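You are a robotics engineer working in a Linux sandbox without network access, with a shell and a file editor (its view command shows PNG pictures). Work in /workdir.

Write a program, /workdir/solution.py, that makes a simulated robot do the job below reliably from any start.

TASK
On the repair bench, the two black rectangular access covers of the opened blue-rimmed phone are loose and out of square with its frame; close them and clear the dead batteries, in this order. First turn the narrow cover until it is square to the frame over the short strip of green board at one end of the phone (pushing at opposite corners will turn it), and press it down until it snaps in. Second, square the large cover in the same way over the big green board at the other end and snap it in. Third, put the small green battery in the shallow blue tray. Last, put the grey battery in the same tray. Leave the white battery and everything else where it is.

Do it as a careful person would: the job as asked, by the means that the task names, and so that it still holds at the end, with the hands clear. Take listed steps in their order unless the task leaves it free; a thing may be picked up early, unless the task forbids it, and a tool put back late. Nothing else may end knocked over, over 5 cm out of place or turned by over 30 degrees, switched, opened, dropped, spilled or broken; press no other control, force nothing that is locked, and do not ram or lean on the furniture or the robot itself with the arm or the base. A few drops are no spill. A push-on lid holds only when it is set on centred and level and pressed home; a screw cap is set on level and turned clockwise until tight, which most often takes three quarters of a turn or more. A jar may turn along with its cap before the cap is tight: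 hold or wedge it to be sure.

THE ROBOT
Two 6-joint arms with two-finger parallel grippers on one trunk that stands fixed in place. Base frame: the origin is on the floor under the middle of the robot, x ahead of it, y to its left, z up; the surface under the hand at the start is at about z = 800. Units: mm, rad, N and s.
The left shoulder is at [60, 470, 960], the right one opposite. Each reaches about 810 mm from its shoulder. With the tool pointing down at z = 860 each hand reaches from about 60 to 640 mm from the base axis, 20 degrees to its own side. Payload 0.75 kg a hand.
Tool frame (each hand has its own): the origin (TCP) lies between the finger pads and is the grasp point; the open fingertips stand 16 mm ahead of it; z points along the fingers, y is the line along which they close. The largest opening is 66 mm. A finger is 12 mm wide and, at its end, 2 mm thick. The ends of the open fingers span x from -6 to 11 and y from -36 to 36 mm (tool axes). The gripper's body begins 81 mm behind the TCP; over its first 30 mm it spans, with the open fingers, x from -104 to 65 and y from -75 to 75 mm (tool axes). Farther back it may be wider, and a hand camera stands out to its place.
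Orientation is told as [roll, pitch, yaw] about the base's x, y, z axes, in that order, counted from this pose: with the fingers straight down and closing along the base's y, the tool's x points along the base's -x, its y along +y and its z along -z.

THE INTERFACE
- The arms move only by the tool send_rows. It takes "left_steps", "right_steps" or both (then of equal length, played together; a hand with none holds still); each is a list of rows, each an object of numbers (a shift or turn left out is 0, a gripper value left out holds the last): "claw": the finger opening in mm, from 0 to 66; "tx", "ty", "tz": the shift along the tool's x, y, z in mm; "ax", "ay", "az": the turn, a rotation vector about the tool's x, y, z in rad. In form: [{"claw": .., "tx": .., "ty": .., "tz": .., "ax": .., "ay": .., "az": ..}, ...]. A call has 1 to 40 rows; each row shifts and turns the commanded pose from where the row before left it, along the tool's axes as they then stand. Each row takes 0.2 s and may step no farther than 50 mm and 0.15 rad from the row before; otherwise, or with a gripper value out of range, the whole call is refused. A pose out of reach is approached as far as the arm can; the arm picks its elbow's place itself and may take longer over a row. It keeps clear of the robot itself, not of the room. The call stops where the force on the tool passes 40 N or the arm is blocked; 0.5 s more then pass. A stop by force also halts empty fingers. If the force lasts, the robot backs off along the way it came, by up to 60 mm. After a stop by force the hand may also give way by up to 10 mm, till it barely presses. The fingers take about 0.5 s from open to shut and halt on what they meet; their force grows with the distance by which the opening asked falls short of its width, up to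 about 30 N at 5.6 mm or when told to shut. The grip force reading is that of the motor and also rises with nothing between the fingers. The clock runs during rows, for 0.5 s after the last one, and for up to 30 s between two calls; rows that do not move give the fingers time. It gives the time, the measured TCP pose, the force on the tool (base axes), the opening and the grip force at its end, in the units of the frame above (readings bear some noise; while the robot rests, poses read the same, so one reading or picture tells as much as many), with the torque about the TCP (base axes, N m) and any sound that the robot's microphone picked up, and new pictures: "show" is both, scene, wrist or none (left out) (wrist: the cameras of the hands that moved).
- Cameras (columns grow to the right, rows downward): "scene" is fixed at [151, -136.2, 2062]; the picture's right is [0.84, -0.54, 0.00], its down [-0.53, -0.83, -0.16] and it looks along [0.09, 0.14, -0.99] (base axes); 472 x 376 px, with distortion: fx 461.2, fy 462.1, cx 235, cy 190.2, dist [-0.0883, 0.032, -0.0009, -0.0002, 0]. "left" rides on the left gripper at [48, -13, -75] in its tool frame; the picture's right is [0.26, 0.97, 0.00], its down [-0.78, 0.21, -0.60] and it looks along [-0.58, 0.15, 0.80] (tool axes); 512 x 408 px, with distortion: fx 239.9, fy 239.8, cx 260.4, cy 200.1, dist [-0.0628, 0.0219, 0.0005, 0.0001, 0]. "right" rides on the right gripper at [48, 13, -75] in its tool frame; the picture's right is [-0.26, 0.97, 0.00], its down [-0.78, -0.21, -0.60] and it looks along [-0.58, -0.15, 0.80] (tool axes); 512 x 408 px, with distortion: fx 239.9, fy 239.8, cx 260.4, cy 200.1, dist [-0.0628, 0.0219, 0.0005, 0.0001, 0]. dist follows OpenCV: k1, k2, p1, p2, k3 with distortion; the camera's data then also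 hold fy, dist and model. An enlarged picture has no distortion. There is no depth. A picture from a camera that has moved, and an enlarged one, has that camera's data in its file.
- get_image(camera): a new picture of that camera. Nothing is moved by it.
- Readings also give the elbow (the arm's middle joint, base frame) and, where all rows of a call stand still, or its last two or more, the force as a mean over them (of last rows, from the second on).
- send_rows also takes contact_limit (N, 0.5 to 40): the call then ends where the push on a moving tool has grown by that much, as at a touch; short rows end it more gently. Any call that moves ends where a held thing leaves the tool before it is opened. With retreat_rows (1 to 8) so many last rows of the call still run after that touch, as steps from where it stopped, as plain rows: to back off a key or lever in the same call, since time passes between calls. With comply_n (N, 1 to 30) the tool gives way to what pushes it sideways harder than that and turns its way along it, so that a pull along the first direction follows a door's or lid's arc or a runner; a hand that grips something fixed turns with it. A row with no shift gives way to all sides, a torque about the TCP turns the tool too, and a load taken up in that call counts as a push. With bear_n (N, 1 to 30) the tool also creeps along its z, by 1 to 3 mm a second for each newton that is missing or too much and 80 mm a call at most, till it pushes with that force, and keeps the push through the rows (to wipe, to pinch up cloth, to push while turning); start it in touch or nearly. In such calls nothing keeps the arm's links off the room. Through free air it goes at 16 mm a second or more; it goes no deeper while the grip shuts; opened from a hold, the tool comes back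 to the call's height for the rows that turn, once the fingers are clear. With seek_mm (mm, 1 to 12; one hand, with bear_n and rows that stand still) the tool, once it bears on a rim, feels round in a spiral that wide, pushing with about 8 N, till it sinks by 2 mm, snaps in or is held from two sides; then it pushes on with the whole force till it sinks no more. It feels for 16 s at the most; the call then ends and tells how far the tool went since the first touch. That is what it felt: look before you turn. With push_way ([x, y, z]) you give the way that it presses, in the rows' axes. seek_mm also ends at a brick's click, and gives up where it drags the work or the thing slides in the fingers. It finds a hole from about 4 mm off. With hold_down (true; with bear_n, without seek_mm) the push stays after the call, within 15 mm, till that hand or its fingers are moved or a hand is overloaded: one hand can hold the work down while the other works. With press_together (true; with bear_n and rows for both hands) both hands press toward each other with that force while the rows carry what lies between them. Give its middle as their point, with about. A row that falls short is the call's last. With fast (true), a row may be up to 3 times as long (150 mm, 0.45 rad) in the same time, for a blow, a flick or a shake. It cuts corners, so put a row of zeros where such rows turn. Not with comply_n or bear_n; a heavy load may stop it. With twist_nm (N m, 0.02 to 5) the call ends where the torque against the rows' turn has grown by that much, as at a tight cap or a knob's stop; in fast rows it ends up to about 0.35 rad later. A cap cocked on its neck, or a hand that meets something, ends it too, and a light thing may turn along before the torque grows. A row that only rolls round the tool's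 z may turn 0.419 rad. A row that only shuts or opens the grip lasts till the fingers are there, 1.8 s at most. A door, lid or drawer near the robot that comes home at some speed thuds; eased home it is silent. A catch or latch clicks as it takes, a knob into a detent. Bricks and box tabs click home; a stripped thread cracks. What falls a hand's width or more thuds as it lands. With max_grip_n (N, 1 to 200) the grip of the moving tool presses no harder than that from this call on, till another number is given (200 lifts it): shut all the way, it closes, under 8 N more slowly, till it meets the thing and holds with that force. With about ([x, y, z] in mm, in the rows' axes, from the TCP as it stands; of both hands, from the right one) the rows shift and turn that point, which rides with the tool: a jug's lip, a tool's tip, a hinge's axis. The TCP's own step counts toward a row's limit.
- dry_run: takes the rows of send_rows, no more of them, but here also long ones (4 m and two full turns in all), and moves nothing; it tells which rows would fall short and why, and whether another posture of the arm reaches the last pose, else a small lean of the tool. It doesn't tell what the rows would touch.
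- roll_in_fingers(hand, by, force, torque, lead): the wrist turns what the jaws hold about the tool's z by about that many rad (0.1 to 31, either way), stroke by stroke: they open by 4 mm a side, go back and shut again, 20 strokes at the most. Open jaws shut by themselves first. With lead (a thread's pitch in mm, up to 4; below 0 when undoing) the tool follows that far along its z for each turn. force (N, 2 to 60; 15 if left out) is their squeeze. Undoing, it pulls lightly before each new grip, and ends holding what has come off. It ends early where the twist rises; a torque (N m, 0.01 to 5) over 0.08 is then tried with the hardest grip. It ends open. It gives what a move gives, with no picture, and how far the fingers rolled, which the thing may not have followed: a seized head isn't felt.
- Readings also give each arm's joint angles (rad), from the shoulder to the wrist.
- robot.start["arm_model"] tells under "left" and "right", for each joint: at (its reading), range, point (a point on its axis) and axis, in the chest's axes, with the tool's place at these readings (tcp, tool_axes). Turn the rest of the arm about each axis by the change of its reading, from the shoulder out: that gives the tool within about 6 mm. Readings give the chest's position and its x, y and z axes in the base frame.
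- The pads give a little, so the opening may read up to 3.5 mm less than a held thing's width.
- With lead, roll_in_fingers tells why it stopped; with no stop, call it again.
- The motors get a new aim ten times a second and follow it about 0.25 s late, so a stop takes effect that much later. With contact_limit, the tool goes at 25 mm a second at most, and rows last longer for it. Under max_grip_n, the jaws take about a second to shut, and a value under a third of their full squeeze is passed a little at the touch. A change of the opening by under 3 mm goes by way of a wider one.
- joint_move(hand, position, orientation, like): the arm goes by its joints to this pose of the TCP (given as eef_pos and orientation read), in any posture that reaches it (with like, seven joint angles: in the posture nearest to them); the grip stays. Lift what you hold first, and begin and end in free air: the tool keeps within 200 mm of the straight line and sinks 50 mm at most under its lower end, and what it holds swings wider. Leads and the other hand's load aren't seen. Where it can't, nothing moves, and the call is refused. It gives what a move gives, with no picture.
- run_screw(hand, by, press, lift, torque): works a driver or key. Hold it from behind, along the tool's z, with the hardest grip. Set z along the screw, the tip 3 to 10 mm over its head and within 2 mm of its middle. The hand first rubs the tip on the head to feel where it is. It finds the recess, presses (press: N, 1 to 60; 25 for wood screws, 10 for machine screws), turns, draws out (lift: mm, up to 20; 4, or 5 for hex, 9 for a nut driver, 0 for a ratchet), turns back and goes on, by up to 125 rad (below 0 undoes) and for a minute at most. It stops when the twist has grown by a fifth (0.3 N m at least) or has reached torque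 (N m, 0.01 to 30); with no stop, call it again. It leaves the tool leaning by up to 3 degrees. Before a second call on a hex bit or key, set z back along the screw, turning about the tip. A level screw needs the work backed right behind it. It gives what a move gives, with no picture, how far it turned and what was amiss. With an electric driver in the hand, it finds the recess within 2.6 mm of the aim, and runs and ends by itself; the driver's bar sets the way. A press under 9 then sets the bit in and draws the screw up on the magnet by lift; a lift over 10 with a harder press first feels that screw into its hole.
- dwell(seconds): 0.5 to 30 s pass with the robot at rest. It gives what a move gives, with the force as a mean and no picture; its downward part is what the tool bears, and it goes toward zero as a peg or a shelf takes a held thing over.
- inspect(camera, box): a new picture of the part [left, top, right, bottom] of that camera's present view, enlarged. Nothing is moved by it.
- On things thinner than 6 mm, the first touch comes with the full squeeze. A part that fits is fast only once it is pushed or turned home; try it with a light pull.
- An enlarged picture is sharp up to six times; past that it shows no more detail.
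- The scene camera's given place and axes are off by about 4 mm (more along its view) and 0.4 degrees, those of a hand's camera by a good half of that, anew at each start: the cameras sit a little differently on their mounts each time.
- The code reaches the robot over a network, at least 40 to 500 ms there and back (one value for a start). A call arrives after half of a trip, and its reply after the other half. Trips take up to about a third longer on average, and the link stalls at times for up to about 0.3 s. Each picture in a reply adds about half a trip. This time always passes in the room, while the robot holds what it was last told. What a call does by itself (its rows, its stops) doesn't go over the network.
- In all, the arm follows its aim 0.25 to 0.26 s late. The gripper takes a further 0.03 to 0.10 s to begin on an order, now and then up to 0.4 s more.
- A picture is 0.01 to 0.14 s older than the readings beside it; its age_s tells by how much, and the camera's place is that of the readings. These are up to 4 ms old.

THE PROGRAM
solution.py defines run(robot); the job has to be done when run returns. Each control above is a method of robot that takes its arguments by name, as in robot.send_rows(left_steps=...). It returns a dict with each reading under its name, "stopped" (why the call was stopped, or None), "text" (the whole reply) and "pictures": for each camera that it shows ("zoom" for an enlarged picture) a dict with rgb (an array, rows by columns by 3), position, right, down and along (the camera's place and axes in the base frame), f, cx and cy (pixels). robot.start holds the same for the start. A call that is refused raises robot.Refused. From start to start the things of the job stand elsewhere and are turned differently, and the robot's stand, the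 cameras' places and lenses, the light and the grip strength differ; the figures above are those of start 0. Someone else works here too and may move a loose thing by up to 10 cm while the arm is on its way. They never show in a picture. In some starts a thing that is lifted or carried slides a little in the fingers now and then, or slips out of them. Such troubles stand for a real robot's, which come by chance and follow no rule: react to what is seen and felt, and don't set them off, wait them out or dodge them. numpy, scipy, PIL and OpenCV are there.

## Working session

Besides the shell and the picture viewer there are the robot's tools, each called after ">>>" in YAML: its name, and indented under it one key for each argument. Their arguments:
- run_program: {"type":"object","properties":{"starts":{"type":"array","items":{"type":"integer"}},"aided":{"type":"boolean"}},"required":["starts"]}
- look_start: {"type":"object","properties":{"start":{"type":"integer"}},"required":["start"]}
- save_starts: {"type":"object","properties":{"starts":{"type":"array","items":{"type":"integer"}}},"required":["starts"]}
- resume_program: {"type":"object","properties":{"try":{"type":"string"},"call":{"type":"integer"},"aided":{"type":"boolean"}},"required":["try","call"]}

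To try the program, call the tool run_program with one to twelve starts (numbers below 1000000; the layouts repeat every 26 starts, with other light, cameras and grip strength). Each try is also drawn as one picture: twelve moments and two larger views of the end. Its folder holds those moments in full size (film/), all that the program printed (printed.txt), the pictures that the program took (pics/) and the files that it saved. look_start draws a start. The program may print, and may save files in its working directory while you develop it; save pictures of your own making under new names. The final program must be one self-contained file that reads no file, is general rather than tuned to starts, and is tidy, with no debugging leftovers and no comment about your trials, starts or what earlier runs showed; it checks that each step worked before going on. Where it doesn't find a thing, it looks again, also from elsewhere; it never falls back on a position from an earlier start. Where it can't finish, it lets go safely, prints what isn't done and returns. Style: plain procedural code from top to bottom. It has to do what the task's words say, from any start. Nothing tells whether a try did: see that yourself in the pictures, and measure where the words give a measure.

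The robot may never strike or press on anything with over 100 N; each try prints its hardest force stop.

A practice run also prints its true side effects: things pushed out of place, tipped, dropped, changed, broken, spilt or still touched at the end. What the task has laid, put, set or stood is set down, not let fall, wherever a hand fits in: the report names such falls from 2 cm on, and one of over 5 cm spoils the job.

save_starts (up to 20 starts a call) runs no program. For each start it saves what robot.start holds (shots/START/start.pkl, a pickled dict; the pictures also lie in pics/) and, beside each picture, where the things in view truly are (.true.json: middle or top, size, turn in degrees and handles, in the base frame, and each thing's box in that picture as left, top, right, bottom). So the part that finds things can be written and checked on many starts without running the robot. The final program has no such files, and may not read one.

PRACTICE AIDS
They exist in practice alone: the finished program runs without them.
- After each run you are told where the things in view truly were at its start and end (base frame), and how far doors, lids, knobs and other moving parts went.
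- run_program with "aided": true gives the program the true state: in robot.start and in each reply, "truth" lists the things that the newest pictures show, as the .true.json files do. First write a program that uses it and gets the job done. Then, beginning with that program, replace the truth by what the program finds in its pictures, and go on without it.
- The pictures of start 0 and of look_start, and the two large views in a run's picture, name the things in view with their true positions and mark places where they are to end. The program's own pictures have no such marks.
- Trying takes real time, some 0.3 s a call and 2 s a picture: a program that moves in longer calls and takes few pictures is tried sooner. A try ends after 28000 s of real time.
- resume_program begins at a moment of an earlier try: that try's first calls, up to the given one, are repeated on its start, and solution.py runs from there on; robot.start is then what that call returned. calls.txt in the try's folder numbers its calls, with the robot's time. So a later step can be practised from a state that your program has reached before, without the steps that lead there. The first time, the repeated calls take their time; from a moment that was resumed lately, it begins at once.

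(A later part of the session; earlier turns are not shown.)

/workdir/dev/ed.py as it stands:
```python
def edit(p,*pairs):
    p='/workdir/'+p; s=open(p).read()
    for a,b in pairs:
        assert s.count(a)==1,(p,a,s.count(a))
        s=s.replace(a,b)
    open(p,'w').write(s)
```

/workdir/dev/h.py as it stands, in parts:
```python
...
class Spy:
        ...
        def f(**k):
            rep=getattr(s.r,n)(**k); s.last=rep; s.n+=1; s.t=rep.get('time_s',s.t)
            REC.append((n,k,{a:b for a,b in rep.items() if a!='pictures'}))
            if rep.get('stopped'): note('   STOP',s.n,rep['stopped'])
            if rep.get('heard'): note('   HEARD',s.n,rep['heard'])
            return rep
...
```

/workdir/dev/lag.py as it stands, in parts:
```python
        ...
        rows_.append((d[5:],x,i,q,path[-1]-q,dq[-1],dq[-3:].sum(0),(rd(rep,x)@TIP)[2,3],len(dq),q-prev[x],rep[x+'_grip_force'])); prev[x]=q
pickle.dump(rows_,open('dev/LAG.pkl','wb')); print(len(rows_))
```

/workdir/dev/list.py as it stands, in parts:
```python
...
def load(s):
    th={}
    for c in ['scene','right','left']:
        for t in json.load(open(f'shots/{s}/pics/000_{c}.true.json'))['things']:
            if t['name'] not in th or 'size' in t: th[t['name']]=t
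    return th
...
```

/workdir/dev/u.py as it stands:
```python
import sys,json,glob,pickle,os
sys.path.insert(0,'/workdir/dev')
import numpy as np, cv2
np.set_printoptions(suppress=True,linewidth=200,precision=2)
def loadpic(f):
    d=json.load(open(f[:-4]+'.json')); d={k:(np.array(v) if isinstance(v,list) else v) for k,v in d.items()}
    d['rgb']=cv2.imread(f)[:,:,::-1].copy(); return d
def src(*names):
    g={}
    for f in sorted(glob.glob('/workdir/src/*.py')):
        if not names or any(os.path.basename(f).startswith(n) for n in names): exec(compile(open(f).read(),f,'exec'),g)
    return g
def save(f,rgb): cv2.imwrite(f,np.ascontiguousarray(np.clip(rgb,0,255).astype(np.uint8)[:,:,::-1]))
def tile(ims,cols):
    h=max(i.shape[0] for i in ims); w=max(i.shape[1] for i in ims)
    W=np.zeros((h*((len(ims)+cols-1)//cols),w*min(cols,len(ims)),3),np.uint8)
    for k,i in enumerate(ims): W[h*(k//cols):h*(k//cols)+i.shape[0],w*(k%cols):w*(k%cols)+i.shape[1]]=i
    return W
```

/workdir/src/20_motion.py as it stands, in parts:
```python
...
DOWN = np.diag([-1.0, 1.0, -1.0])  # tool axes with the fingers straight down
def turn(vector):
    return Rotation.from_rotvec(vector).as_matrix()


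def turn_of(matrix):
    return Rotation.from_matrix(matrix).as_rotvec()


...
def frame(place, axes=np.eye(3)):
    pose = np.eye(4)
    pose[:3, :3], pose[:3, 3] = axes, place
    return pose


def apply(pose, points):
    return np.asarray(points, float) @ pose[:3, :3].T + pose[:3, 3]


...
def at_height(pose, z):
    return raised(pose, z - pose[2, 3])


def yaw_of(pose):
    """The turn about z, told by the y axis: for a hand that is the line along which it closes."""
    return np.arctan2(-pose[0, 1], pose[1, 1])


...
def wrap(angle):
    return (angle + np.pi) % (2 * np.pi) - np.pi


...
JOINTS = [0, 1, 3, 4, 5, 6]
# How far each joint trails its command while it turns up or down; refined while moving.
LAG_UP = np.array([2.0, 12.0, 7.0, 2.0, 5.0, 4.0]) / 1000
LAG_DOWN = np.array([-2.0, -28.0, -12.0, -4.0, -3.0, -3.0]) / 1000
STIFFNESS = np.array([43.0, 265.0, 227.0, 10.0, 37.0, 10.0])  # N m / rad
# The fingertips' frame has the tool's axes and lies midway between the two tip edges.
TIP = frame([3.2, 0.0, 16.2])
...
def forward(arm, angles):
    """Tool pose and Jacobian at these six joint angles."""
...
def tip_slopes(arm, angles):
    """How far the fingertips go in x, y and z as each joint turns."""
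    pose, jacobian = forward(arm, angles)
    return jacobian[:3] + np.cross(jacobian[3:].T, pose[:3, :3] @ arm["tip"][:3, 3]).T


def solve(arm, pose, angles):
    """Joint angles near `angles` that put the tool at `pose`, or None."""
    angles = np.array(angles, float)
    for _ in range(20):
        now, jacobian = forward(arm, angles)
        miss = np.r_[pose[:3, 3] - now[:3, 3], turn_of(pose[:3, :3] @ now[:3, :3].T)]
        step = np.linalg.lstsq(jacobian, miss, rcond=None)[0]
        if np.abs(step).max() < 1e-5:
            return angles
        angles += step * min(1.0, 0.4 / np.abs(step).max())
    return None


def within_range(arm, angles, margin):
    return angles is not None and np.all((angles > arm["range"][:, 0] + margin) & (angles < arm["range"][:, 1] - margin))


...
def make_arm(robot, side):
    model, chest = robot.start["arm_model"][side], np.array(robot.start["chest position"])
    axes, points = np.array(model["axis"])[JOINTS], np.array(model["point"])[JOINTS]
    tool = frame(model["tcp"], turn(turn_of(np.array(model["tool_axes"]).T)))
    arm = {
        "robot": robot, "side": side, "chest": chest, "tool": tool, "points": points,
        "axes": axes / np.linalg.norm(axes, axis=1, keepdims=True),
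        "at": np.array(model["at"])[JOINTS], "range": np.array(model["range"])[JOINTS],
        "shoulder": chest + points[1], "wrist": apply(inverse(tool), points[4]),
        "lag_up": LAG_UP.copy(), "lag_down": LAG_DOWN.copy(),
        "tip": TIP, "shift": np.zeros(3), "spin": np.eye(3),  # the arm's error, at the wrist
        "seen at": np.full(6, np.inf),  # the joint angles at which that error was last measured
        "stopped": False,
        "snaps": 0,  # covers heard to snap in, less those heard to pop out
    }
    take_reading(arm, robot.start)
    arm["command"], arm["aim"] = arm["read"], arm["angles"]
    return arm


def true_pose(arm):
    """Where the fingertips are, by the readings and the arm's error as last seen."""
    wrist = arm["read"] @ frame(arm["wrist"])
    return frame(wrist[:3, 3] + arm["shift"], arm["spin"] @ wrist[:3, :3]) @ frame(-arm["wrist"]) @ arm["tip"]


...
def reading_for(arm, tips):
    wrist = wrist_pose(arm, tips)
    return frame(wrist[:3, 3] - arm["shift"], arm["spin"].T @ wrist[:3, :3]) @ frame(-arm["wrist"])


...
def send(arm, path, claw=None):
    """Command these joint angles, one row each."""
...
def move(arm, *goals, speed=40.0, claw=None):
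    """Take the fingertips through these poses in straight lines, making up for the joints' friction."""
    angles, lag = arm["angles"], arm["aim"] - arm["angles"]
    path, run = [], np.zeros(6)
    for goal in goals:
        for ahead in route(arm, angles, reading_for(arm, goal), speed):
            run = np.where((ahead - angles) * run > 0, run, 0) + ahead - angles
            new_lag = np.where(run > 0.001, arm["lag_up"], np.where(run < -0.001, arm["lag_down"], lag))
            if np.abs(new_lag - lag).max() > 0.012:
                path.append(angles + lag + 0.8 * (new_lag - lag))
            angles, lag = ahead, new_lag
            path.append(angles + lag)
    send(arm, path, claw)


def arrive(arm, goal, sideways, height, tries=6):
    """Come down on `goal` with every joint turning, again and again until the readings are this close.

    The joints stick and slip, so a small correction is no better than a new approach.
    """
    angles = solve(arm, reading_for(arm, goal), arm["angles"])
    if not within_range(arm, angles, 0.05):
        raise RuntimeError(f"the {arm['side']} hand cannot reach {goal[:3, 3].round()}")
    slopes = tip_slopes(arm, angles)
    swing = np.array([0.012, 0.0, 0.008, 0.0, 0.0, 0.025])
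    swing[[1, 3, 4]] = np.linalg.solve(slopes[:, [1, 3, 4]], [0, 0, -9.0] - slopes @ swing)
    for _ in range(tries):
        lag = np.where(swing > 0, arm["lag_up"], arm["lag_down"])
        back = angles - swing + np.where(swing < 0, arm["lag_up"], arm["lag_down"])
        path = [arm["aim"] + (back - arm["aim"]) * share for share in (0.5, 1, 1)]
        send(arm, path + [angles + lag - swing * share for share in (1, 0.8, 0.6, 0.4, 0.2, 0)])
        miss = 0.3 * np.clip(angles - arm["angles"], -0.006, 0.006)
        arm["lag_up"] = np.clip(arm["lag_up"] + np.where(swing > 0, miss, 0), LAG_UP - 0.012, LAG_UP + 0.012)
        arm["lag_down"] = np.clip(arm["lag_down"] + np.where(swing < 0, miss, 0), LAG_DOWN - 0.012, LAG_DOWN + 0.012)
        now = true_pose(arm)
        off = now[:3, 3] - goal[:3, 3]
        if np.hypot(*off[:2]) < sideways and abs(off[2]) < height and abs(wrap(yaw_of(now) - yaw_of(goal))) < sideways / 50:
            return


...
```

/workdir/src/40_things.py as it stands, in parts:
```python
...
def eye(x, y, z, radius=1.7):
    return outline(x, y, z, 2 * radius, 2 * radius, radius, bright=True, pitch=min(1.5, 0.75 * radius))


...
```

```bash
cd /workdir && cat > dev/lag2.py <<'E'
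from u import *
L=pickle.load(open('dev/LAG.pkl','rb'))
import collections
G=collections.defaultdict(list)
for r in L: G[r[0].replace('start',''),r[1][0]].append(r)
for k,v in G.items():
    s=''
    for j in range(6):
        for sg in (1,-1):
            x=[r[4][j]*1000 for r in v if sg*r[5][j]>0.0008 and sg*r[6][j]>0.003 and r[7]>806 and (r[8]==9 or sg*r[9][j]>0.005)]
            s+=' %5.1f±%3.1f'%(np.median(x),np.std(x)) if len(x)>2 else '     -    '
        s+='|'
    print('%4s %s %3d'%(k[0],k[1],len(v)),s)
E
python3 dev/lag2.py; ls runs | wc -l; ls runs | tr '\n' ' '
```

```text
023_219 l  41    2.4±1.6  -2.5±2.2|   7.7±4.0 -36.0±9.6|  11.9±4.8  -0.8±6.8|   5.2±2.5  -1.8±3.4|  -1.1±6.0 -10.4±3.5|   3.7±3.8  -6.0±3.8|
023_223 l  28    1.8±1.1  -5.1±5.3|  13.0±2.9 -32.0±8.8|   2.0±6.6  -4.4±5.7|   4.1±10.4  -7.4±1.4|  -0.6±4.3 -10.5±4.7|   4.5±3.6  -4.7±6.6|
023_227 l  29      -      -3.9±3.6|   8.5±2.3 -40.0±12.6|   6.5±3.9  -2.6±7.5|     -         -    |   1.0±3.5  -2.1±2.5|     -         -    |
023_228 l  14    6.8±0.7     -    |   8.2±3.8     -    |   8.9±0.7 -16.4±8.2|     -      -5.2±6.3|     -      -7.7±2.1|   3.9±3.3     -    |
024_19 l   1      -         -    |     -         -    |     -         -    |     -         -    |     -         -    |     -         -    |
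026_287 l  63    3.6±1.6  -3.3±1.7|   9.1±4.1 -31.9±8.1|   6.1±3.6  -6.7±6.2|   6.6±1.4   1.7±4.1|   5.0±5.2  -3.6±3.4|  -0.8±4.1  -8.8±3.7|
026_288 l  34    3.3±1.2  -4.3±4.5|   7.2±3.6 -26.1±8.3|  12.2±4.2  -3.4±5.7|  -2.0±7.7  -4.7±2.2|   0.0±5.3 -10.6±3.2|   4.7±4.3  -3.5±3.7|
026_290 l  39    2.4±0.8  -1.3±1.7|   5.5±2.9 -35.6±8.8|   8.1±6.2  -6.0±2.8|   1.3±0.9  -2.0±3.7|   2.2±5.1  -7.2±3.8|   2.9±2.5  -3.7±4.7|
026_297 l  50    4.3±1.0  -1.0±2.1|  -2.6±4.3 -38.1±11.2|  18.3±6.0   1.4±8.0|  -7.3±4.4 -13.4±4.7|  -1.8±5.8 -14.3±3.4|   4.1±4.6  -1.9±3.7|
027_313 l  37    2.8±2.2  -4.3±3.0|   7.3±3.4 -30.8±10.0|   9.0±3.5  -4.2±9.5|   3.9±6.9  -2.5±2.8|  -0.5±7.5  -8.0±3.5|   1.6±3.5  -4.1±6.2|
027_322 l  32    4.5±1.5   0.4±1.5|   5.6±3.4 -33.6±9.2|   7.4±4.2  -7.4±5.9|   3.5±5.3  -1.9±2.5|   3.7±3.7  -0.5±4.1|   3.5±3.9  -6.2±4.4|
027_323 l  35    2.9±1.3  -0.6±2.6|   8.5±3.1 -36.0±9.7|  10.9±5.4  -2.9±7.9|  -1.5±3.2  -7.3±2.0|   0.8±5.5  -8.7±4.5|   6.7±2.5  -2.6±3.8|
027_324 l  43    4.4±1.8  -1.6±1.7|   1.5±5.9 -35.0±11.3|   7.6±6.5  -1.4±6.3|   0.9±6.2  -3.1±5.6|   2.1±4.6  -5.5±6.7|   2.2±5.4  -2.7±5.9|
027_327 l   8    1.9±2.4     -    |  11.5±4.4     -    |     -         -    |     -         -    |     -         -    |     -         -    |
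027_331 l 118    3.6±2.4  -6.9±4.8|  -2.9±4.0 -44.5±14.4|  14.3±5.0   5.9±7.0|  22.9±6.7   5.5±8.5|  -5.0±5.2  -8.4±4.5|   0.8±6.0  -7.7±7.8|
51
003_start0 005_start0 005_start1 006_start0 007_start0 008_start0 009_start0 009_start8 010_start1 010_start3 011_start0 012_start0 013_start0 014_start0 015_start0 016_start0 016_start3 017_start0 018_start0 018_start16 018_start2 019_start104 019_start106 020_start130 020_start140 020_start146 020_start151 021_start208 021_start210 022_start12 022_start23 022_start8 023_start219 023_start223 023_start227 023_start228 024_start19 025_start261 025_start262 025_start264 025_start271 026_start287 026_start288 026_start290 026_start297 027_start313 027_start322 027_start323 027_start324 027_start327 027_start331 
```

```bash
cd /workdir && cat > dev/lag3.py <<'E'
from rp import *
L=pickle.load(open('dev/LAG.pkl','rb'))
class R: pass
r=R(); r.start=pickle.load(open('shots/0/start.pkl','rb')); arm=make_arm(r,'left')
print(arm['axes'].round(2))
def feats(q):
    pose,J=forward(arm,q)
    # z slopes of elbow, wrist, tcp for each joint
    ax=J[3:].T; P=frame(arm['chest']); pts=[]
    for axis,point,spin in zip(arm['axes'],arm['points'],turn(arm['axes']*(q-arm['at'])[:,None])):
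        pts.append(apply(P,point)); P=P@frame(point-spin@point,spin)
    pts=np.array(pts); out=[]
    for p,last in ((pts[2],2),(pts[4],4),(pose[:3,3],6)):
        s=np.cross(ax,p-pts)[:,2]; s[last:]=0; out.append(s)
    return np.array(out).T/1000
F=np.array([feats(x[3]) for x in L]); lag=np.array([x[4] for x in L])*1000
st=np.array([x[0] for x in L]); U=sorted(set(st))
for j in range(6):
    for sg in (1,-1):
        for kind in ('arr','mov'):
            m=np.array([sg*x[5][j]>0.0008 and sg*x[6][j]>0.003 and x[7]>807 and ((x[8]==9 and np.abs(x[9]).max()<0.06) if kind=='arr' else (x[8]!=9 and sg*x[9][j]>0.01)) for x in L])
            if m.sum()<25: continue
            y=lag[m,j]; S=(st[m][:,None]==np.array(U)).astype(float); f=F[m,j]
            A=np.column_stack([np.ones(m.sum()),f]); c=np.linalg.lstsq(A,y,rcond=1e-3)[0]; r1=y-A@c
            r0=y-S@np.linalg.lstsq(S,y,rcond=None)[0]
            A2=np.column_stack([S,f]); c2=np.linalg.lstsq(A2,y,rcond=1e-3)[0]; r2=y-A2@c2
            print('j',j,sg,kind,m.sum(),'mean %.1f sd %.1f | start %.1f | grav %.1f | both %.1f'%(y.mean(),y.std(),r0.std(),r1.std(),r2.std()),c.round(1),c2[-3:].round(1),'f',f.mean(0).round(2),f.std(0).round(2))
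E
python3 dev/lag3.py
```

```text
[[ 0.    0.   -1.  ]
 [ 0.77  0.64  0.  ]
 [ 0.77  0.64  0.  ]
 [-0.63  0.77 -0.08]
 [ 0.77  0.64 -0.  ]
 [ 0.01 -0.01  1.  ]]
j 0 1 arr 114 mean 3.7 sd 1.7 | start 1.6 | grav 1.7 | both 1.6 [3.7 0.  0.  0. ] [0. 0. 0.] f [0. 0. 0.] [0. 0. 0.]
j 0 1 mov 37 mean 2.7 sd 2.3 | start 1.7 | grav 2.3 | both 1.7 [2.7 0.  0.  0. ] [0. 0. 0.] f [0. 0. 0.] [0. 0. 0.]
j 0 -1 mov 64 mean -2.9 sd 4.0 | start 2.9 | grav 4.0 | both 2.9 [-2.9  0.   0.   0. ] [0. 0. 0.] f [0. 0. 0.] [0. 0. 0.]
j 1 1 arr 110 mean -0.4 sd 5.2 | start 3.0 | grav 3.2 | both 2.1 [  26.   546.9 -236.3   15. ] [126.8 106.1 -17.5] f [-0.27 -0.54 -0.61] [0.02 0.02 0.06]
j 1 1 mov 84 mean 7.2 sd 5.3 | start 4.1 | grav 4.0 | both 2.8 [  10.4  147.3 -102.1   40.4] [156.2 -81.8  24.5] f [-0.23 -0.5  -0.51] [0.04 0.06 0.08]
j 1 -1 mov 120 mean -31.8 sd 11.0 | start 10.3 | grav 5.2 | both 3.1 [ 4.9 24.5 53.7 17. ] [20.4 64.4 16.6] f [-0.18 -0.45 -0.47] [0.1  0.1  0.11]
j 2 1 arr 97 mean 12.5 sd 5.3 | start 3.6 | grav 5.0 | both 3.3 [ 61.1  -0.  238.8 -51.3] [   0.  -548.1  103.4] f [ 0.   -0.28 -0.34] [0.   0.01 0.05]
j 2 1 mov 81 mean 8.9 sd 6.9 | start 5.9 | grav 6.1 | both 5.3 [ 18.7   0.  130.1 -90.3] [ -0.  131.2 -72.4] f [ 0.   -0.27 -0.28] [0.   0.02 0.04]
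j 2 -1 mov 130 mean -3.6 sd 8.1 | start 6.8 | grav 7.9 | both 6.7 [-20.1  -0.  -10.4 -45.6] [  0.  -50.5  -7.3] f [ 0.   -0.28 -0.3 ] [0.   0.01 0.04]
j 3 1 mov 48 mean 5.0 sd 10.8 | start 5.4 | grav 10.3 | both 5.2 [  3.2   0.    0.  -76.5] [ 0.  -0.  56.7] f [ 0.    0.   -0.02] [0.   0.   0.04]
j 3 -1 arr 114 mean 0.2 sd 9.1 | start 6.2 | grav 8.7 | both 6.1 [ -1.7  -0.    0.  -51.4] [  0.   -0.  -41.6] f [ 0.    0.   -0.04] [0.   0.   0.05]
j 3 -1 mov 39 mean 0.7 sd 8.5 | start 5.5 | grav 8.5 | both 5.4 [  0.4   0.    0.  -28.1] [ 0.  -0.  26.7] f [ 0.    0.   -0.01] [0.   0.   0.04]
j 4 1 mov 116 mean 0.4 sd 6.3 | start 5.3 | grav 6.1 | both 5.3 [ 1.1  0.   0.  46. ] [ 0.  0. 27.] f [ 0.    0.   -0.01] [0.   0.   0.04]
j 4 -1 arr 110 mean -8.3 sd 4.6 | start 3.4 | grav 4.6 | both 3.4 [-8.3  0.   0.  -0.6] [ 0.   0.  12.6] f [ 0.    0.   -0.04] [0.   0.   0.04]
j 4 -1 mov 91 mean -7.7 sd 6.1 | start 4.8 | grav 5.5 | both 4.3 [-6.8  0.   0.  75.1] [ 0.   0.  64.9] f [ 0.    0.   -0.01] [0.   0.   0.03]
j 5 1 arr 114 mean 2.7 sd 5.1 | start 4.7 | grav 5.1 | both 4.7 [2.7 0.  0.  0. ] [0. 0. 0.] f [0. 0. 0.] [0. 0. 0.]
j 5 1 mov 64 mean 2.3 sd 6.3 | start 5.0 | grav 6.3 | both 5.0 [2.3 0.  0.  0. ] [0. 0. 0.] f [0. 0. 0.] [0. 0. 0.]
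j 5 -1 mov 107 mean -5.1 sd 6.3 | start 5.3 | grav 6.3 | both 5.3 [-5.1  0.   0.  -0. ] [ 0.  0. -0.] f [0. 0. 0.] [0. 0. 0.]
```

>>> save_starts:
  starts: [219,223,227,228,287,288,290,297,313,322,323,324,327,331]

```text
shots/219: start.pkl, pics/000_scene.true.json, pics/000_right.true.json, pics/000_left.true.json
shots/223: start.pkl, pics/000_scene.true.json, pics/000_right.true.json, pics/000_left.true.json
shots/227: start.pkl, pics/000_scene.true.json, pics/000_right.true.json, pics/000_left.true.json
shots/228: start.pkl, pics/000_scene.true.json, pics/000_right.true.json, pics/000_left.true.json
shots/287: start.pkl, pics/000_scene.true.json, pics/000_right.true.json, pics/000_left.true.json
shots/288: start.pkl, pics/000_scene.true.json, pics/000_right.true.json, pics/000_left.true.json
shots/290: start.pkl, pics/000_scene.true.json, pics/000_right.true.json, pics/000_left.true.json
shots/297: start.pkl, pics/000_scene.true.json, pics/000_right.true.json, pics/000_left.true.json
shots/313: start.pkl, pics/000_scene.true.json, pics/000_right.true.json, pics/000_left.true.json
shots/322: start.pkl, pics/000_scene.true.json, pics/000_right.true.json, pics/000_left.true.json
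shots/323: start.pkl, pics/000_scene.true.json, pics/000_right.true.json, pics/000_left.true.json
shots/324: start.pkl, pics/000_scene.true.json, pics/000_right.true.json, pics/000_left.true.json
shots/327: start.pkl, pics/000_scene.true.json, pics/000_right.true.json, pics/000_left.true.json
shots/331: start.pkl, pics/000_scene.true.json, pics/000_right.true.json, pics/000_left.true.json
```

```bash
cd /workdir && cat > dev/lag.py <<'E'
from rp import *
import sys
class R: pass
out=[]
for d in sorted(glob.glob('runs/02[3-9]*')+glob.glob('runs/03*')):
    s=int(d.split('start')[1])
    if not os.path.exists(d+'/rec.pkl') or not os.path.exists(f'shots/{s}/start.pkl'): continue
    rec=pickle.load(open(d+'/rec.pkl','rb'))
    if len(rec)<30 or s<100: continue
    r=R(); r.start=pickle.load(open(f'shots/{s}/start.pkl','rb'))
    arms={x:make_arm(r,x) for x in('left','right')}
    rd=lambda rep,side: frame(rep[side+'_eef_pos'],Rotation.from_euler('xyz',rep[side+'_orientation']).as_matrix()@DOWN)
    cmd={x:arms[x]['read'] for x in arms}
    prev={x:arms[x]['angles'] for x in arms}
    for i,(n,k,rep) in enumerate(rec,1):
        if n!='send_rows': continue
        x='left' if 'left_steps' in k else 'right'
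        if x not in cmd: continue
        if rep['stopped']: del cmd[x]; continue
        a=arms[x]; path=[solve(a,cmd[x],prev[x])]
        for w in k[x+'_steps']:
            cmd[x]=cmd[x]@frame([w['tx'],w['ty'],w['tz']],turn([w['ax'],w['ay'],w['az']])); path.append(solve(a,cmd[x],path[-1]))
            if path[-1] is None: break
        if path[-1] is None: del cmd[x]; continue
        q=solve(a,rd(rep,x),np.array(rep[x+'_joint angles'])[JOINTS])
        def lever(q):
            P=frame(a['chest']); pts=[]; ax=[]
            for axis,point,spin in zip(a['axes'],a['points'],turn(a['axes']*(q-a['at'])[:,None])):
                ax.append(P[:3,:3]@axis); pts.append(apply(P,point)); P=P@frame(point-spin@point,spin)
            pts=np.array(pts); o=[]
            for p,last in ((pts[2],2),(pts[4],4),((P@a['tool'])[:3,3],6)):
                z=np.cross(ax,p-pts)[:,2]; z[last:]=0; o.append(z)
            return np.array(o).T/1000
        path=np.array(path)
        out.append(dict(s=s,x=x,i=i,q0=prev[x],q=q,path=path,lev=np.array([lever(p) for p in path]),sl=tip_slopes(a,q),z=(rd(rep,x)@TIP)[2,3],F=np.r_[rep[x+'_contact_force'],rep[x+'_moment']],J=forward(a,q)[1],grip=rep[x+'_grip_force'],rows=k[x+'_steps'])); prev[x]=q
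pickle.dump(out,open('dev/LAG.pkl','wb')); print(len(out))
E
python3 dev/lag.py; cat > dev/lag2.py <<'E'
from u import *
L=pickle.load(open('dev/LAG.pkl','rb'))
# torque from the force reading against the lag
for j in range(6):
    tau=np.array([c['J'][:3,j]@c['F'][:3]/1000+c['J'][3:,j]@c['F'][3:] for c in L]); lag=np.array([(c['path'][-1]-c['q'])[j]*1000 for c in L]); lev=np.array([c['lev'][-1][j] for c in L])
    key=np.array([str(c['s'])+c['x'][0] for c in L]); U=sorted(set(key)); S=(key[:,None]==np.array(U)).astype(float)
    for name,A in (('tau',np.column_stack([np.ones(len(L)),tau])),('+lev',np.column_stack([np.ones(len(L)),tau,lev])),('+start',np.column_stack([S,tau,lev])),('+start*lev',np.column_stack([S,S*lev[:,2:],tau,lev]))):
        c=np.linalg.lstsq(A,lag,rcond=1e-4)[0]; print(j,name,'sd %.2f'%(lag-A@c).std(),c[-5:].round(1) if name in('tau','+lev') else c[-4:].round(1), c[:len(U)].round(0) if name=='+start' else '')
E
python3 dev/lag2.py
```

```text
1566
0 tau sd 2.93 [ 1.4 -2. ] 
0 +lev sd 2.93 [ 1.4 -2.   0.   0.   0. ] 
0 +start sd 2.79 [-1.9  0.   0.   0. ] [ 1.  1. -0.  1. -0.  3.  3.  1.  1.  2.  1.  2.  1.  2.  2.  1.  0.  2.  3.  2.  1.  2.  2.  1.  3.  3.  0.  1.]
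0 +start*lev sd 2.79 [-1.9  0.   0.   0. ] 
1 tau sd 15.43 [-6.7 -3.7] 
1 +lev sd 14.51 [  37.    -3.1 -265.1   80.6  122.6] 
1 +start sd 14.05 [  -3.1 -273.7  115.2   97.9] [38. 39. 47. 35. 35. 46. 47. 41. 38. 38. 39. 41. 39. 40. 32. 37. 38. 38. 34. 45. 40. 41. 41. 43. 47. 42. 36. 49.]
1 +start*lev sd 13.96 [  -3.1 -277.7  109.4  104.3] 
2 tau sd 8.66 [ 5.7 -1.5] 
2 +lev sd 8.49 [  7.3  -1.5   0.   61.8 -53.9] 
2 +start sd 7.27 [-1.4 -0.   8.4  4.8] [12. 12.  5. 11.  6.  1.  8.  6.  5.  9.  8.  8.  9. 10. 17. 16.  8. 18.  5.  7. 10.  9.  9.  5.  5.  9. 17.  0.]
2 +start*lev sd 6.88 [ -1.4  -0.  -19.8  89.3] 
3 tau sd 8.28 [-4.8 -3.5] 
3 +lev sd 7.97 [ -5.1  -0.6   0.   -0.  -85.8] 
3 +start sd 5.47 [-2.  -0.   0.  28.9] [  1.  -5.  -6. -10.   7.  -8.  -0.  -7.   5. -11.  -4. -11.   2.  -5. -12.  -7.   1. -12.   1. -10.  -2.  -9.  -6.  -7.  -4.  -6.  12.  -6.]
3 +start*lev sd 5.04 [ -1.7   0.   -0.8 200.3] 
4 tau sd 7.94 [-5.1  0.3] 
4 +lev sd 7.85 [-4.7  0.3  0.   0.  43.8] 
4 +start sd 6.63 [0.3 0.  0.  0.3] [ -9.  -8.  -8.  -6.  -5.   2.  -5.  -1.  -1.  -4.  -7.  -4.  -6.  -5. -12. -11.  -4. -15.  -1.  -5.  -7.  -4.  -5.   1.  -3.  -2.  -9.   3.]
4 +start*lev sd 6.25 [   0.3    0.     0.  -216.9] 
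5 tau sd 6.96 [  3.4 -34.3] 
5 +lev sd 6.96 [  3.4 -34.3   0.    0.   -0. ] 
5 +start sd 5.91 [-16.8   0.    0.    0. ] [ 1.  7. -1.  7. -7.  5.  2.  8. -4.  4.  4.  6. -0.  4.  4.  7. -0.  3.  0.  9.  1.  5.  1.  5.  1.  5. -3.  4.]
5 +start*lev sd 5.91 [-16.8   0.    0.    0. ] 
```

```bash
cd /workdir && python3 - <<'E'
import pickle,glob,numpy as np
np.set_printoptions(suppress=True,linewidth=200,precision=3)
for x in('left','right'):
    O=np.array([np.r_[s[x+'_orientation'],s[x+'_eef_pos'],s[x+'_contact_force']] for s in (pickle.load(open(f,'rb')) for f in glob.glob('shots/*/start.pkl'))])
    print(x,len(O),O.mean(0),O.std(0),O.min(0),O.max(0),sep='\n')
    print(O[:6])
E
```

```text
left
50
[   0.008    0.007   -0.001  327.108  198.854 1071.492    0.108    0.       0.048]
[ 0.002  0.002  0.001 31.292 55.339 27.505  0.537  0.499  0.572]
[  0.003   0.005  -0.003 260.     65.3   999.     -1.3    -1.2    -1.2  ]
[   0.014    0.011    0.     399.9    342.6   1127.1      1.2      0.9      1.5  ]
[[   0.005    0.009    0.     352.     225.7   1078.1     -0.1     -0.3      0.2  ]
 [   0.009    0.005   -0.002  306.8    177.2   1090.8      0.8     -0.5      0.8  ]
 [   0.004    0.009   -0.002  399.9    318.2   1087.      -0.2      0.8     -0.2  ]
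 [   0.007    0.008   -0.002  358.2    216.3   1051.3      0.1      0.2      0.4  ]
 [   0.012    0.007   -0.002  262.     125.4   1086.8     -0.1     -0.5     -0.3  ]
 [   0.014    0.007   -0.002  282.5     65.3   1047.6     -0.7      0.2     -0.1  ]]
right
50
[  -0.011    0.007    0.001  321.722  -89.074 1032.418   -0.184   -0.06     0.1  ]
[ 0.002  0.002  0.001 32.115 39.304 30.06   0.552  0.577  0.538]
[  -0.014    0.004   -0.002  268.3   -248.8    996.      -1.3     -1.4     -0.8  ]
[  -0.007    0.01     0.002  380.8     -4.9   1080.4      1.       1.3      1.7  ]
[[  -0.01     0.009    0.     347.4    -66.9    997.5      0.5     -0.2     -0.2  ]
 [  -0.01     0.005    0.     276.9    -87.1   1074.8     -0.8     -1.4     -0.1  ]
 [  -0.012    0.009    0.     348.8    -58.     997.1     -0.5     -0.7     -0.4  ]
 [  -0.012    0.008    0.     347.3    -67.6    997.2     -0.7     -0.3     -0.5  ]
 [  -0.007    0.009    0.002  325.3   -139.8   1029.2     -0.6     -0.4      0.8  ]
 [  -0.007    0.009    0.002  376.8   -248.8   1062.8     -0.9     -0.2      0.1  ]]
```

```bash
cd /workdir && cat > dev/lag.py <<'E'
from rp import *
import sys
class R: pass
out=[]
for d in sorted(glob.glob('runs/02[3-9]*')+glob.glob('runs/03*')):
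    s=int(d.split('start')[1])
    if not os.path.exists(d+'/rec.pkl') or not os.path.exists(f'shots/{s}/start.pkl'): continue
    rec=pickle.load(open(d+'/rec.pkl','rb'))
    if len(rec)<30 or s<100: continue
    r=R(); r.start=pickle.load(open(f'shots/{s}/start.pkl','rb'))
    arms={x:make_arm(r,x) for x in('left','right')}
    rd=lambda rep,side: frame(rep[side+'_eef_pos'],Rotation.from_euler('xyz',rep[side+'_orientation']).as_matrix()@DOWN)
    cmd={x:frame(arms[x]['read'][:3,3],DOWN) for x in arms}
    prev={x:arms[x]['angles'] for x in arms}; first=dict(prev)
    for i,(n,k,rep) in enumerate(rec,1):
        if n!='send_rows': continue
        x='left' if 'left_steps' in k else 'right'
        if x not in cmd: continue
        if rep['stopped']: del cmd[x]; continue
        a=arms[x]; path=[solve(a,cmd[x],prev[x])]
        for w in k[x+'_steps']:
            cmd[x]=cmd[x]@frame([w['tx'],w['ty'],w['tz']],turn([w['ax'],w['ay'],w['az']])); path.append(solve(a,cmd[x],path[-1]))
            if path[-1] is None: break
        if path[-1] is None: del cmd[x]; continue
        q=solve(a,rd(rep,x),np.array(rep[x+'_joint angles'])[JOINTS])
        def lever(q):
            P=frame(a['chest']); pts=[]; ax=[]
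            for axis,point,spin in zip(a['axes'],a['points'],turn(a['axes']*(q-a['at'])[:,None])):
                ax.append(P[:3,:3]@axis); pts.append(apply(P,point)); P=P@frame(point-spin@point,spin)
            pts=np.array(pts); o=[]
            for p,last in ((pts[2],2),(pts[4],4),((P@a['tool'])[:3,3],6)):
                z=np.cross(ax,p-pts)[:,2]; z[last:]=0; o.append(z)
            return np.array(o).T/1000
        path=np.array(path)
        out.append(dict(s=s,x=x,i=i,q0=prev[x],q=q,path=path,lev=np.array([lever(p) for p in path]),Ji=np.array([np.linalg.inv(forward(a,p)[1])[:,:3] for p in path]),sl=tip_slopes(a,q),z=(rd(rep,x)@TIP)[2,3],F=np.r_[rep[x+'_contact_force'],rep[x+'_moment']],J=forward(a,q)[1],grip=rep[x+'_grip_force'],rows=k[x+'_steps'],J0=forward(a,first[x])[1],th=turn_of(a['read'][:3,:3]@DOWN.T),lev0=lever(first[x]))); prev[x]=q
pickle.dump(out,open('dev/LAG.pkl','wb')); print(len(out))
E
python3 dev/lag.py; cat > dev/lag4.py <<'E'
from u import *
from scipy.optimize import least_squares
L=[c for c in pickle.load(open('dev/LAG.pkl','rb')) if c['z']>816 and np.abs(c['path'][-1]-c['path'][0]).max()+np.abs(np.diff(c['path'],axis=0)).max()>0.004 and not(len(c['rows'])==6 and c['z']<830 and 'claw' not in c['rows'][0] and c['rows'][-1]['tz']==0)]
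A=[c for c in pickle.load(open('dev/LAG.pkl','rb')) if 805<c['z']<=816 and len(c['rows'])==9 and c['grip']>10]
L+=A; print(len(L),len(A))
N=8
pad=lambda a:np.concatenate([a,np.repeat(a[-1:],max(0,41-len(a)),0)])
P=np.array([pad(c['path']) for c in L]); LV=np.array([pad(c['lev']) for c in L]); JI=np.array([pad(c['Ji']) for c in L])
q0=np.array([c['q0'] for c in L]); q=np.array([c['q'] for c in L]); SL=np.array([c['sl'] for c in L])
key=np.array([str(c['s'])+c['x'][0] for c in L]); U=sorted(set(key)); K=np.array([U.index(k) for k in key])
J0=np.array([c['J0'][:3] for c in L]); TH=np.array([np.linalg.norm(c['th'][:2]) for c in L]); L0=np.array([c['lev0'] for c in L])
arr=np.array([len(c['rows'])==9 and 'claw' not in c['rows'][0] for c in L])
def sim(p,t=None,sc=None,sg=None):
    w=np.array([p[0],1,p[1]]); g=LV@w/w.sum()
    h=(p[2:8]+p[8:14]*np.abs(g))/1000; c=p[14:20]*g/1000
    if sc is not None: h=h*(1+sc[K][:,None]); c=c*(1+sg[K][:,None,None])
    sh=-(J0[:,:,1]*p[20]+J0[:,:,2]*p[21])*TH[:,None]+(0 if t is None else t[K])
    cmd=P+np.einsum('nkjx,nx->nkj',JI,sh); x=q0.copy()
    for k in range(1,41): x=np.clip(x,cmd[:,k]-c[:,k]-h[:,k],cmd[:,k]-c[:,k]+h[:,k])
    return x-q
W=np.array([2,3,4,5,4,5])/1000
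p0=np.r_[0.5,0.5, 3,8,6,3,4,4, 0,20,10,0,0,0, 0,40,20,0,0,0, 0.5,0.5]
def rep(e,n):
    d=np.einsum('nxj,nj->nx',SL,e); print(n,'joint sd',(e.std(0)*1000).round(1),'tip mean',d.mean(0).round(1),'sd',d.std(0).round(1),'arrive sd',d[arr].std(0).round(1),'z pct',np.percentile(d[:,2],[0.5,5,95,99.5]).round(1))
r=least_squares(lambda p:np.r_[(sim(p)/W).ravel(),(p-p0)/30],p0,loss='soft_l1'); p=r.x; print(p[:2],p[2:8],p[8:14],p[14:20],p[20:],sep='\n'); rep(sim(p),'global')
n=len(U)
def f(v): return sim(v[:22],v[22:22+3*n].reshape(n,3),np.repeat(v[22+3*n:22+4*n,None],6,1),v[22+4*n:])
r=least_squares(lambda v:np.r_[(f(v)/W).ravel(),(v[:22]-p0)/30,v[22:22+3*n]/3,v[22+3*n:]/0.3],np.r_[p,np.zeros(5*n)],loss='soft_l1',max_nfev=12); v=r.x; p=v[:22]
print(p[:2],p[2:8],p[8:14],p[14:20],p[20:],sep='\n'); rep(f(v),'per start'); print('t sd',v[22:22+3*n].reshape(n,3).std(0)); print(U); print(v[22+3*n:22+4*n]); print(v[22+4*n:]); print(np.array([TH[K==k][0] for k in range(n)])*1000)
E
time python3 dev/lag4.py
```

```text
1566
1055 395
[ 9.89 40.99]
[3.07 3.43 2.27 4.45 4.88 5.42]
[  0.    40.6   22.   -13.1  -11.66  -0.02]
[  0.    50.2   -4.88 -10.63  86.31   0.07]
[0.91 0.11]
global joint sd [2.1 4.9 8.2 5.7 7.  5.1] tip mean [ 0.4 -0.1 -0. ] sd [1.  1.1 1.9] arrive sd [0.8 0.9 1.9] z pct [-5.3 -3.2  3.2  5.2]
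[29.45 33.63]
[3.08 9.92 5.26 4.64 4.83 5.44]
[  0.    32.9   16.79 -12.57  -9.95  -0.02]
[  0.    55.6   14.35 -11.11  81.82   0.07]
[0.82 0.22]
per start joint sd [2.  3.5 6.3 5.5 5.4 4.8] tip mean [ 0.3 -0.4  0. ] sd [1.  1.  1.5] arrive sd [1.  0.8 1.5] z pct [-5.5 -2.3  2.1  4. ]
t sd [0.49 0.51 1.1 ]
[np.str_('219l'), np.str_('219r'), np.str_('223l'), np.str_('223r'), np.str_('227l'), np.str_('227r'), np.str_('228l'), np.str_('228r'), np.str_('287l'), np.str_('287r'), np.str_('288l'), np.str_('288r'), np.str_('290l'), np.str_('290r'), np.str_('297l'), np.str_('297r'), np.str_('313l'), np.str_('313r'), np.str_('322l'), np.str_('322r'), np.str_('323l'), np.str_('323r'), np.str_('324l'), np.str_('324r'), np.str_('327l'), np.str_('327r'), np.str_('331l'), np.str_('331r')]
[-0.01 -0.06 -0.03 -0.09  0.04 -0.04  0.2  -0.   -0.12  0.02 -0.05 -0.09 -0.09 -0.03  0.05 -0.04 -0.1   0.04 -0.04 -0.02 -0.   -0.09 -0.15 -0.05  0.04 -0.06 -0.02 -0.11]
[ 0.07  0.02 -0.05  0.02 -0.   -0.16  0.07 -0.06 -0.07  0.    0.06  0.   -0.01 -0.04  0.22  0.03  0.04  0.2   0.09 -0.03  0.03 -0.07  0.05 -0.21  0.01 -0.05  0.04 -0.13]
[10.3  13.45 10.3  13.04  9.85 15.    9.9  13.04 13.04 14.76 11.4  12.08  8.06 11.4   9.9  11.4  12.73 13.93 11.4  13.   11.4  11.66 13.04 11.4  10.63 13.45 10.63 14.42]
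real	0m46.179s
user	0m47.586s
sys	0m2.190s
```

```bash
cd /workdir && cat > dev/lag5.py <<'E'
exec(open('dev/lag4.py').read().split('def sim')[0])
def rep(e,n):
    d=np.einsum('nxj,nj->nx',SL,e); print(n,'joint sd',(e.std(0)*1000).round(1),'mean',(e.mean(0)*1000).round(1),'tip mean',d.mean(0).round(1),'sd',d.std(0).round(1),'arr',d[arr].mean(0).round(1),d[arr].std(0).round(1),'z pct',np.percentile(d[:,2],[0.5,5,95,99.5]).round(1))
    return d
def sim(p,w):
    w=np.array(w,float); g=LV@w/w.sum()
    h=(p[0:6]+p[6:12]*np.abs(g))/1000; c=p[12:18]*g/1000
    sh=-(J0[:,:,1]*p[18]+J0[:,:,2]*p[19])*TH[:,None]
    cmd=P+np.einsum('nkjx,nx->nkj',JI,sh); x=q0.copy()
    for k in range(1,41): x=np.clip(x,cmd[:,k]-c[:,k]-h[:,k],cmd[:,k]-c[:,k]+h[:,k])
    return x-q
p0=np.r_[3,8,6,4,4,4, 0,30,10,0,0,0, 0,50,20,0,0,0, 0.7,0.3]
pr=np.r_[[10]*6, .001,30,30,.001,.001,.001, .001,50,50,.001,50,.001, 1,1]
def cost(e): return np.r_[(e/0.006).ravel(),np.einsum('nxj,nj->nx',SL,e).ravel()/1.2]
for w in ((0,0,1),(0,1,0),(1,0,1),(1,1,1),(1,1,0)):
    r=least_squares(lambda p:np.r_[cost(sim(p,w)),(p-p0)/pr],p0,loss='soft_l1',x_scale=pr); p=r.x; print(w,round(r.cost),p[:6],p[7:9],p[12:18],p[18:]); d=rep(sim(p,w),'')
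E
time python3 dev/lag5.py
```

```text
1055 395
(0, 0, 1) 3114 [2.82 8.29 9.49 3.97 4.4  5.42] [24.51 -7.31] [ 0.   44.55  0.42 -0.   28.07  0.  ] [0.95 0.15]
 joint sd [2.1 5.1 8.3 5.7 7.1 5.2] mean [-0.   0.   0.2 -1.4 -0.8  0.8] tip mean [ 0.3 -0.1 -0. ] sd [0.9 1.  1.6] arr [ 0.2 -0.1  0.2] [0.8 0.8 1.8] z pct [-5.6 -2.5  2.7  4.7]
(0, 1, 0) 3250 [ 2.87  8.21 13.47  3.99  4.46  5.44] [ 24.92 -21.21] [-0.   45.77  3.79  0.    0.   -0.  ] [0.95 0.19]
 joint sd [2.1 5.6 8.4 5.7 7.2 5.3] mean [-0.  -0.1  0.3 -1.4 -0.6  0.8] tip mean [ 0.2 -0.2  0.1] sd [0.9 1.  1.8] arr [ 0.1 -0.3  0.5] [0.8 0.8 2.3] z pct [-5.9 -2.4  3.6  5.6]
(1, 0, 1) 3106 [ 2.82 16.68  9.08  3.93  4.35  5.43] [ 12.16 -11.7 ] [ 0.   60.84  3.22 -0.   67.87  0.  ] [0.93 0.17]
 joint sd [2.1 5.2 8.3 5.7 7.1 5.2] mean [-0.  -0.1  0.2 -1.4 -0.7  0.8] tip mean [ 0.2 -0.1 -0. ] sd [0.9 1.  1.6] arr [ 0.1 -0.1  0.2] [0.8 0.8 1.9] z pct [-5.5 -2.4  2.6  4.7]
(1, 1, 1) 3135 [ 2.82 13.4  12.29  3.94  4.34  5.44] [ 18.31 -25.51] [ -0.    54.74   3.37  -0.   114.09   0.  ] [0.93 0.17]
 joint sd [2.1 5.4 8.4 5.7 7.1 5.2] mean [-0.  -0.1  0.2 -1.4 -0.6  0.8] tip mean [ 0.2 -0.2  0. ] sd [0.9 1.  1.7] arr [ 0.1 -0.1  0.3] [0.8 0.8 2. ] z pct [-5.6 -2.4  2.8  4.8]
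(1, 1, 0) 3228 [ 2.87 14.77 10.21  3.97  4.42  5.46] [ 17.71 -19.84] [ 0.   61.07 10.8   0.    0.   -0.  ] [0.9  0.21]
 joint sd [2.1 5.5 8.3 5.8 7.2 5.3] mean [ 0.  -0.2  0.3 -1.4 -0.7  0.8] tip mean [ 0.2 -0.2  0.1] sd [0.9 1.  1.8] arr [ 0.1 -0.3  0.4] [0.8 0.8 2.3] z pct [-5.7 -2.5  3.4  5.5]
real	0m19.700s
user	0m20.162s
sys	0m3.074s
```

```bash
cd /workdir && grep -h STOP runs/02*/log.txt | sed 's/^ *STOP [0-9]* //' | sed 's/row [0-9]*/row N/' | sort | uniq -c | sort -rn | head; grep -h -A3 "recover" runs/02*/log.txt | grep arrive | cut -c1-60 | paste - - | head -20
```

```text
     11 stopped in row N (left hand): the held thing left the tool; the commanded pose is now the measured one
      6 stopped in row N (right hand): the held thing left the tool; the commanded pose is now the measured one
   arrive x1 [ 1.3 -0.6  2.1] z862.4	   arrive x1 [0.  0.3 0.3] z864.5
   arrive x1 [ 1.   0.4 -0.1] z860.9	   arrive x1 [0.3 0.8 1.2] z860.7
   arrive x1 [-1.7 -1.2  8.9] z869.0	   arrive x1 [0.3 0.5 1.1] z877.9
   arrive x1 [1.3 1.5 0.5] z862.2	   arrive x1 [-0.5  0.4  0.2] z862.7
   arrive x1 [ 1.1 -0.7  3.1] z862.9	   arrive x1 [ 0.3 -0.3  0.6] z866.0
   arrive x1 [-0.4  2.6  4.4] z868.6	   arrive x1 [ 0.1 -0.3  1.2] z873.0
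   arrive x1 [-0.1  2.6  5.3] z866.7	   arrive x1 [-0.7  0.3 -0.6] z872.0
```

```bash
cd /workdir && cp -r src src_old4 && python3 - <<'E'
import sys; sys.path.insert(0,'dev')
from ed import edit
edit('src/20_motion.py',
('''# How far each joint trails its command while it turns up or down; refined while moving.
LAG_UP = np.array([2.0, 12.0, 7.0, 2.0, 5.0, 4.0]) / 1000
LAG_DOWN = np.array([-2.0, -28.0, -12.0, -4.0, -3.0, -3.0]) / 1000
''','''FRICTION = np.array([2.8, 8.3, 7.3, 4.0, 4.4, 5.4]) / 1000  # how far each joint trails its command
SHOULDER_FRICTION, SHOULDER_SAG = 24.5e-6, 44.5e-6  # and the shoulder more, for each mm of reach
'''),
('''def solve(arm, pose, angles):''','''def lead(arm, angles, ways):
    """How far the command has to be ahead of the joints to turn them these ways (1 or -1)."""
    lever = forward(arm, angles)[1][2, 1]
    return ways * FRICTION + np.eye(6)[1] * (SHOULDER_FRICTION * ways[1] * abs(lever) + SHOULDER_SAG * lever)


def solve(arm, pose, angles):'''),
('''        "lag_up": LAG_UP.copy(), "lag_down": LAG_DOWN.copy(),
''','''        "bias": np.zeros(3),  # what has to be added to a command to arrive exactly
'''),
('''    arm["command"], arm["aim"] = arm["read"], arm["angles"]
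    return arm
''','''    arm["command"] = arm["read"]
    sag = turn_of(arm["read"][:3, :3] @ DOWN)
    if np.linalg.norm(sag) < 0.03:  # the hand is told to point straight down, and sags from there about the shoulder
        arm["command"] = frame(arm["read"][:3, 3] - np.cross(sag, arm["read"][:3, 3] - arm["shoulder"]), DOWN)
    arm["aim"] = solve(arm, arm["command"], arm["angles"])
    return arm
'''),
('''            new_lag = np.where(run > 0.001, arm["lag_up"], np.where(run < -0.001, arm["lag_down"], lag))
''','''            new_lag = np.where(np.abs(run) > 0.001, lead(arm, ahead, np.sign(run)), lag)
'''),
)
s=open('src/20_motion.py').read()
a=s.index('def arrive(')
s=s[:a]+'''def rise_to(arm, z, speed):
    """Lift the fingertips at least to about this height."""
    for extra in (0, 2, 5):
        now = true_pose(arm)
        if now[2, 3] < z - 2.5:
            move(arm, at_height(now, z + extra), speed=speed)


def arrive(arm, goal, sideways, height, tries=6):
    """Come down on `goal` with every joint turning, again and again until the readings are this close.

    The joints stick and slip, so a small correction is no better than a new approach. Returns the miss.
    """
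    angles = solve(arm, reading_for(arm, goal), arm["angles"])
    if not within_range(arm, angles, 0.05):
        raise RuntimeError(f"the {arm['side']} hand cannot reach {goal[:3, 3].round()}")
    slopes, jacobian, bias = tip_slopes(arm, angles), forward(arm, angles)[1], arm["bias"]
    swing = np.array([0.012, 0.0, 0.008, 0.0, 0.0, 0.025])
    swing[[1, 3, 4]] = np.linalg.solve(slopes[:, [1, 3, 4]], [0, 0, -9.0] - slopes @ swing)
    for _ in range(tries):
        end = angles + np.linalg.solve(jacobian, np.r_[bias, 0, 0, 0])
        back = end - swing + lead(arm, angles, -np.sign(swing))
        path = [arm["aim"] + (back - arm["aim"]) * share for share in (0.5, 1, 1)]
        send(arm, path + [end + lead(arm, angles, np.sign(swing)) - swing * share for share in (1, 0.8, 0.6, 0.4, 0.2, 0)])
        now = true_pose(arm)
        miss = now[:3, 3] - goal[:3, 3]
        bias = np.clip(bias - 0.3 * miss - 0.5 * (miss - np.clip(miss, -1.5, 1.5)), -6, 6)
        if np.hypot(*miss[:2]) < sideways and abs(miss[2]) < height and abs(wrap(yaw_of(now) - yaw_of(goal))) < sideways / 50:
            break
    if abs(miss[2]) < 1.5:
        arm["bias"] = bias
    return miss


def recover_command(arm):
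    """A stop leaves the robot's command unknown: work it out from where an approach in free air ends."""
    bias = arm["bias"]
    for _ in range(2):
        goal = arm["angles"]
        arrive(arm, true_pose(arm), 0.0, 0.0, tries=1)
        arm["bias"], arm["aim"] = bias, arm["aim"] + arm["angles"] - goal
        arm["command"] = forward(arm, arm["aim"])[0]
    arm["stopped"] = False


def bear_down(arm, force):
    """Press straight down with about this force (N) from where the fingertips touch."""
    goal = arm["aim"].copy()
    goal[1:3] = (arm["angles"] + lead(arm, arm["angles"], np.ones(6)))[1:3]
    goal -= force * tip_slopes(arm, arm["angles"])[2] / 1000 / STIFFNESS
    send(arm, [arm["aim"] + (goal - arm["aim"]) * share for share in (0.25, 0.5, 0.75, 1, 1, 1)])

'''
open('src/20_motion.py','w').write(s)
E
python3 - <<'E'
import sys; sys.path.insert(0,'/workdir/dev')
from rp import *
class R: pass
r=R(); r.start=pickle.load(open('shots/331/start.pkl','rb'))
for x in('left','right'):
    a=make_arm(r,x); print((a['command']-a['read'])[:3,3],(a['aim']-a['angles'])*1000, forward(a,a['angles'])[1][2,1], lead(a,a['angles'],np.ones(6))*1000,lead(a,a['angles'],-np.ones(6))*1000)
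E
```

```text
[-0.22  1.24  4.16] [ -2.16 -10.55  -0.12   0.17   0.04  -0.13] -391.30161688176236 [2.8  0.47 7.3  4.   4.4  5.4 ] [ -2.8 -35.3  -7.3  -4.   -4.4  -5.4]
[-0.28 -0.46  7.13] [ -0.27 -14.19  -0.38   0.45   0.16  -0.21] -494.40088355593133 [ 2.8  -1.59  7.3   4.    4.4   5.4 ] [ -2.8  -42.41  -7.3   -4.    -4.4   -5.4 ]
```

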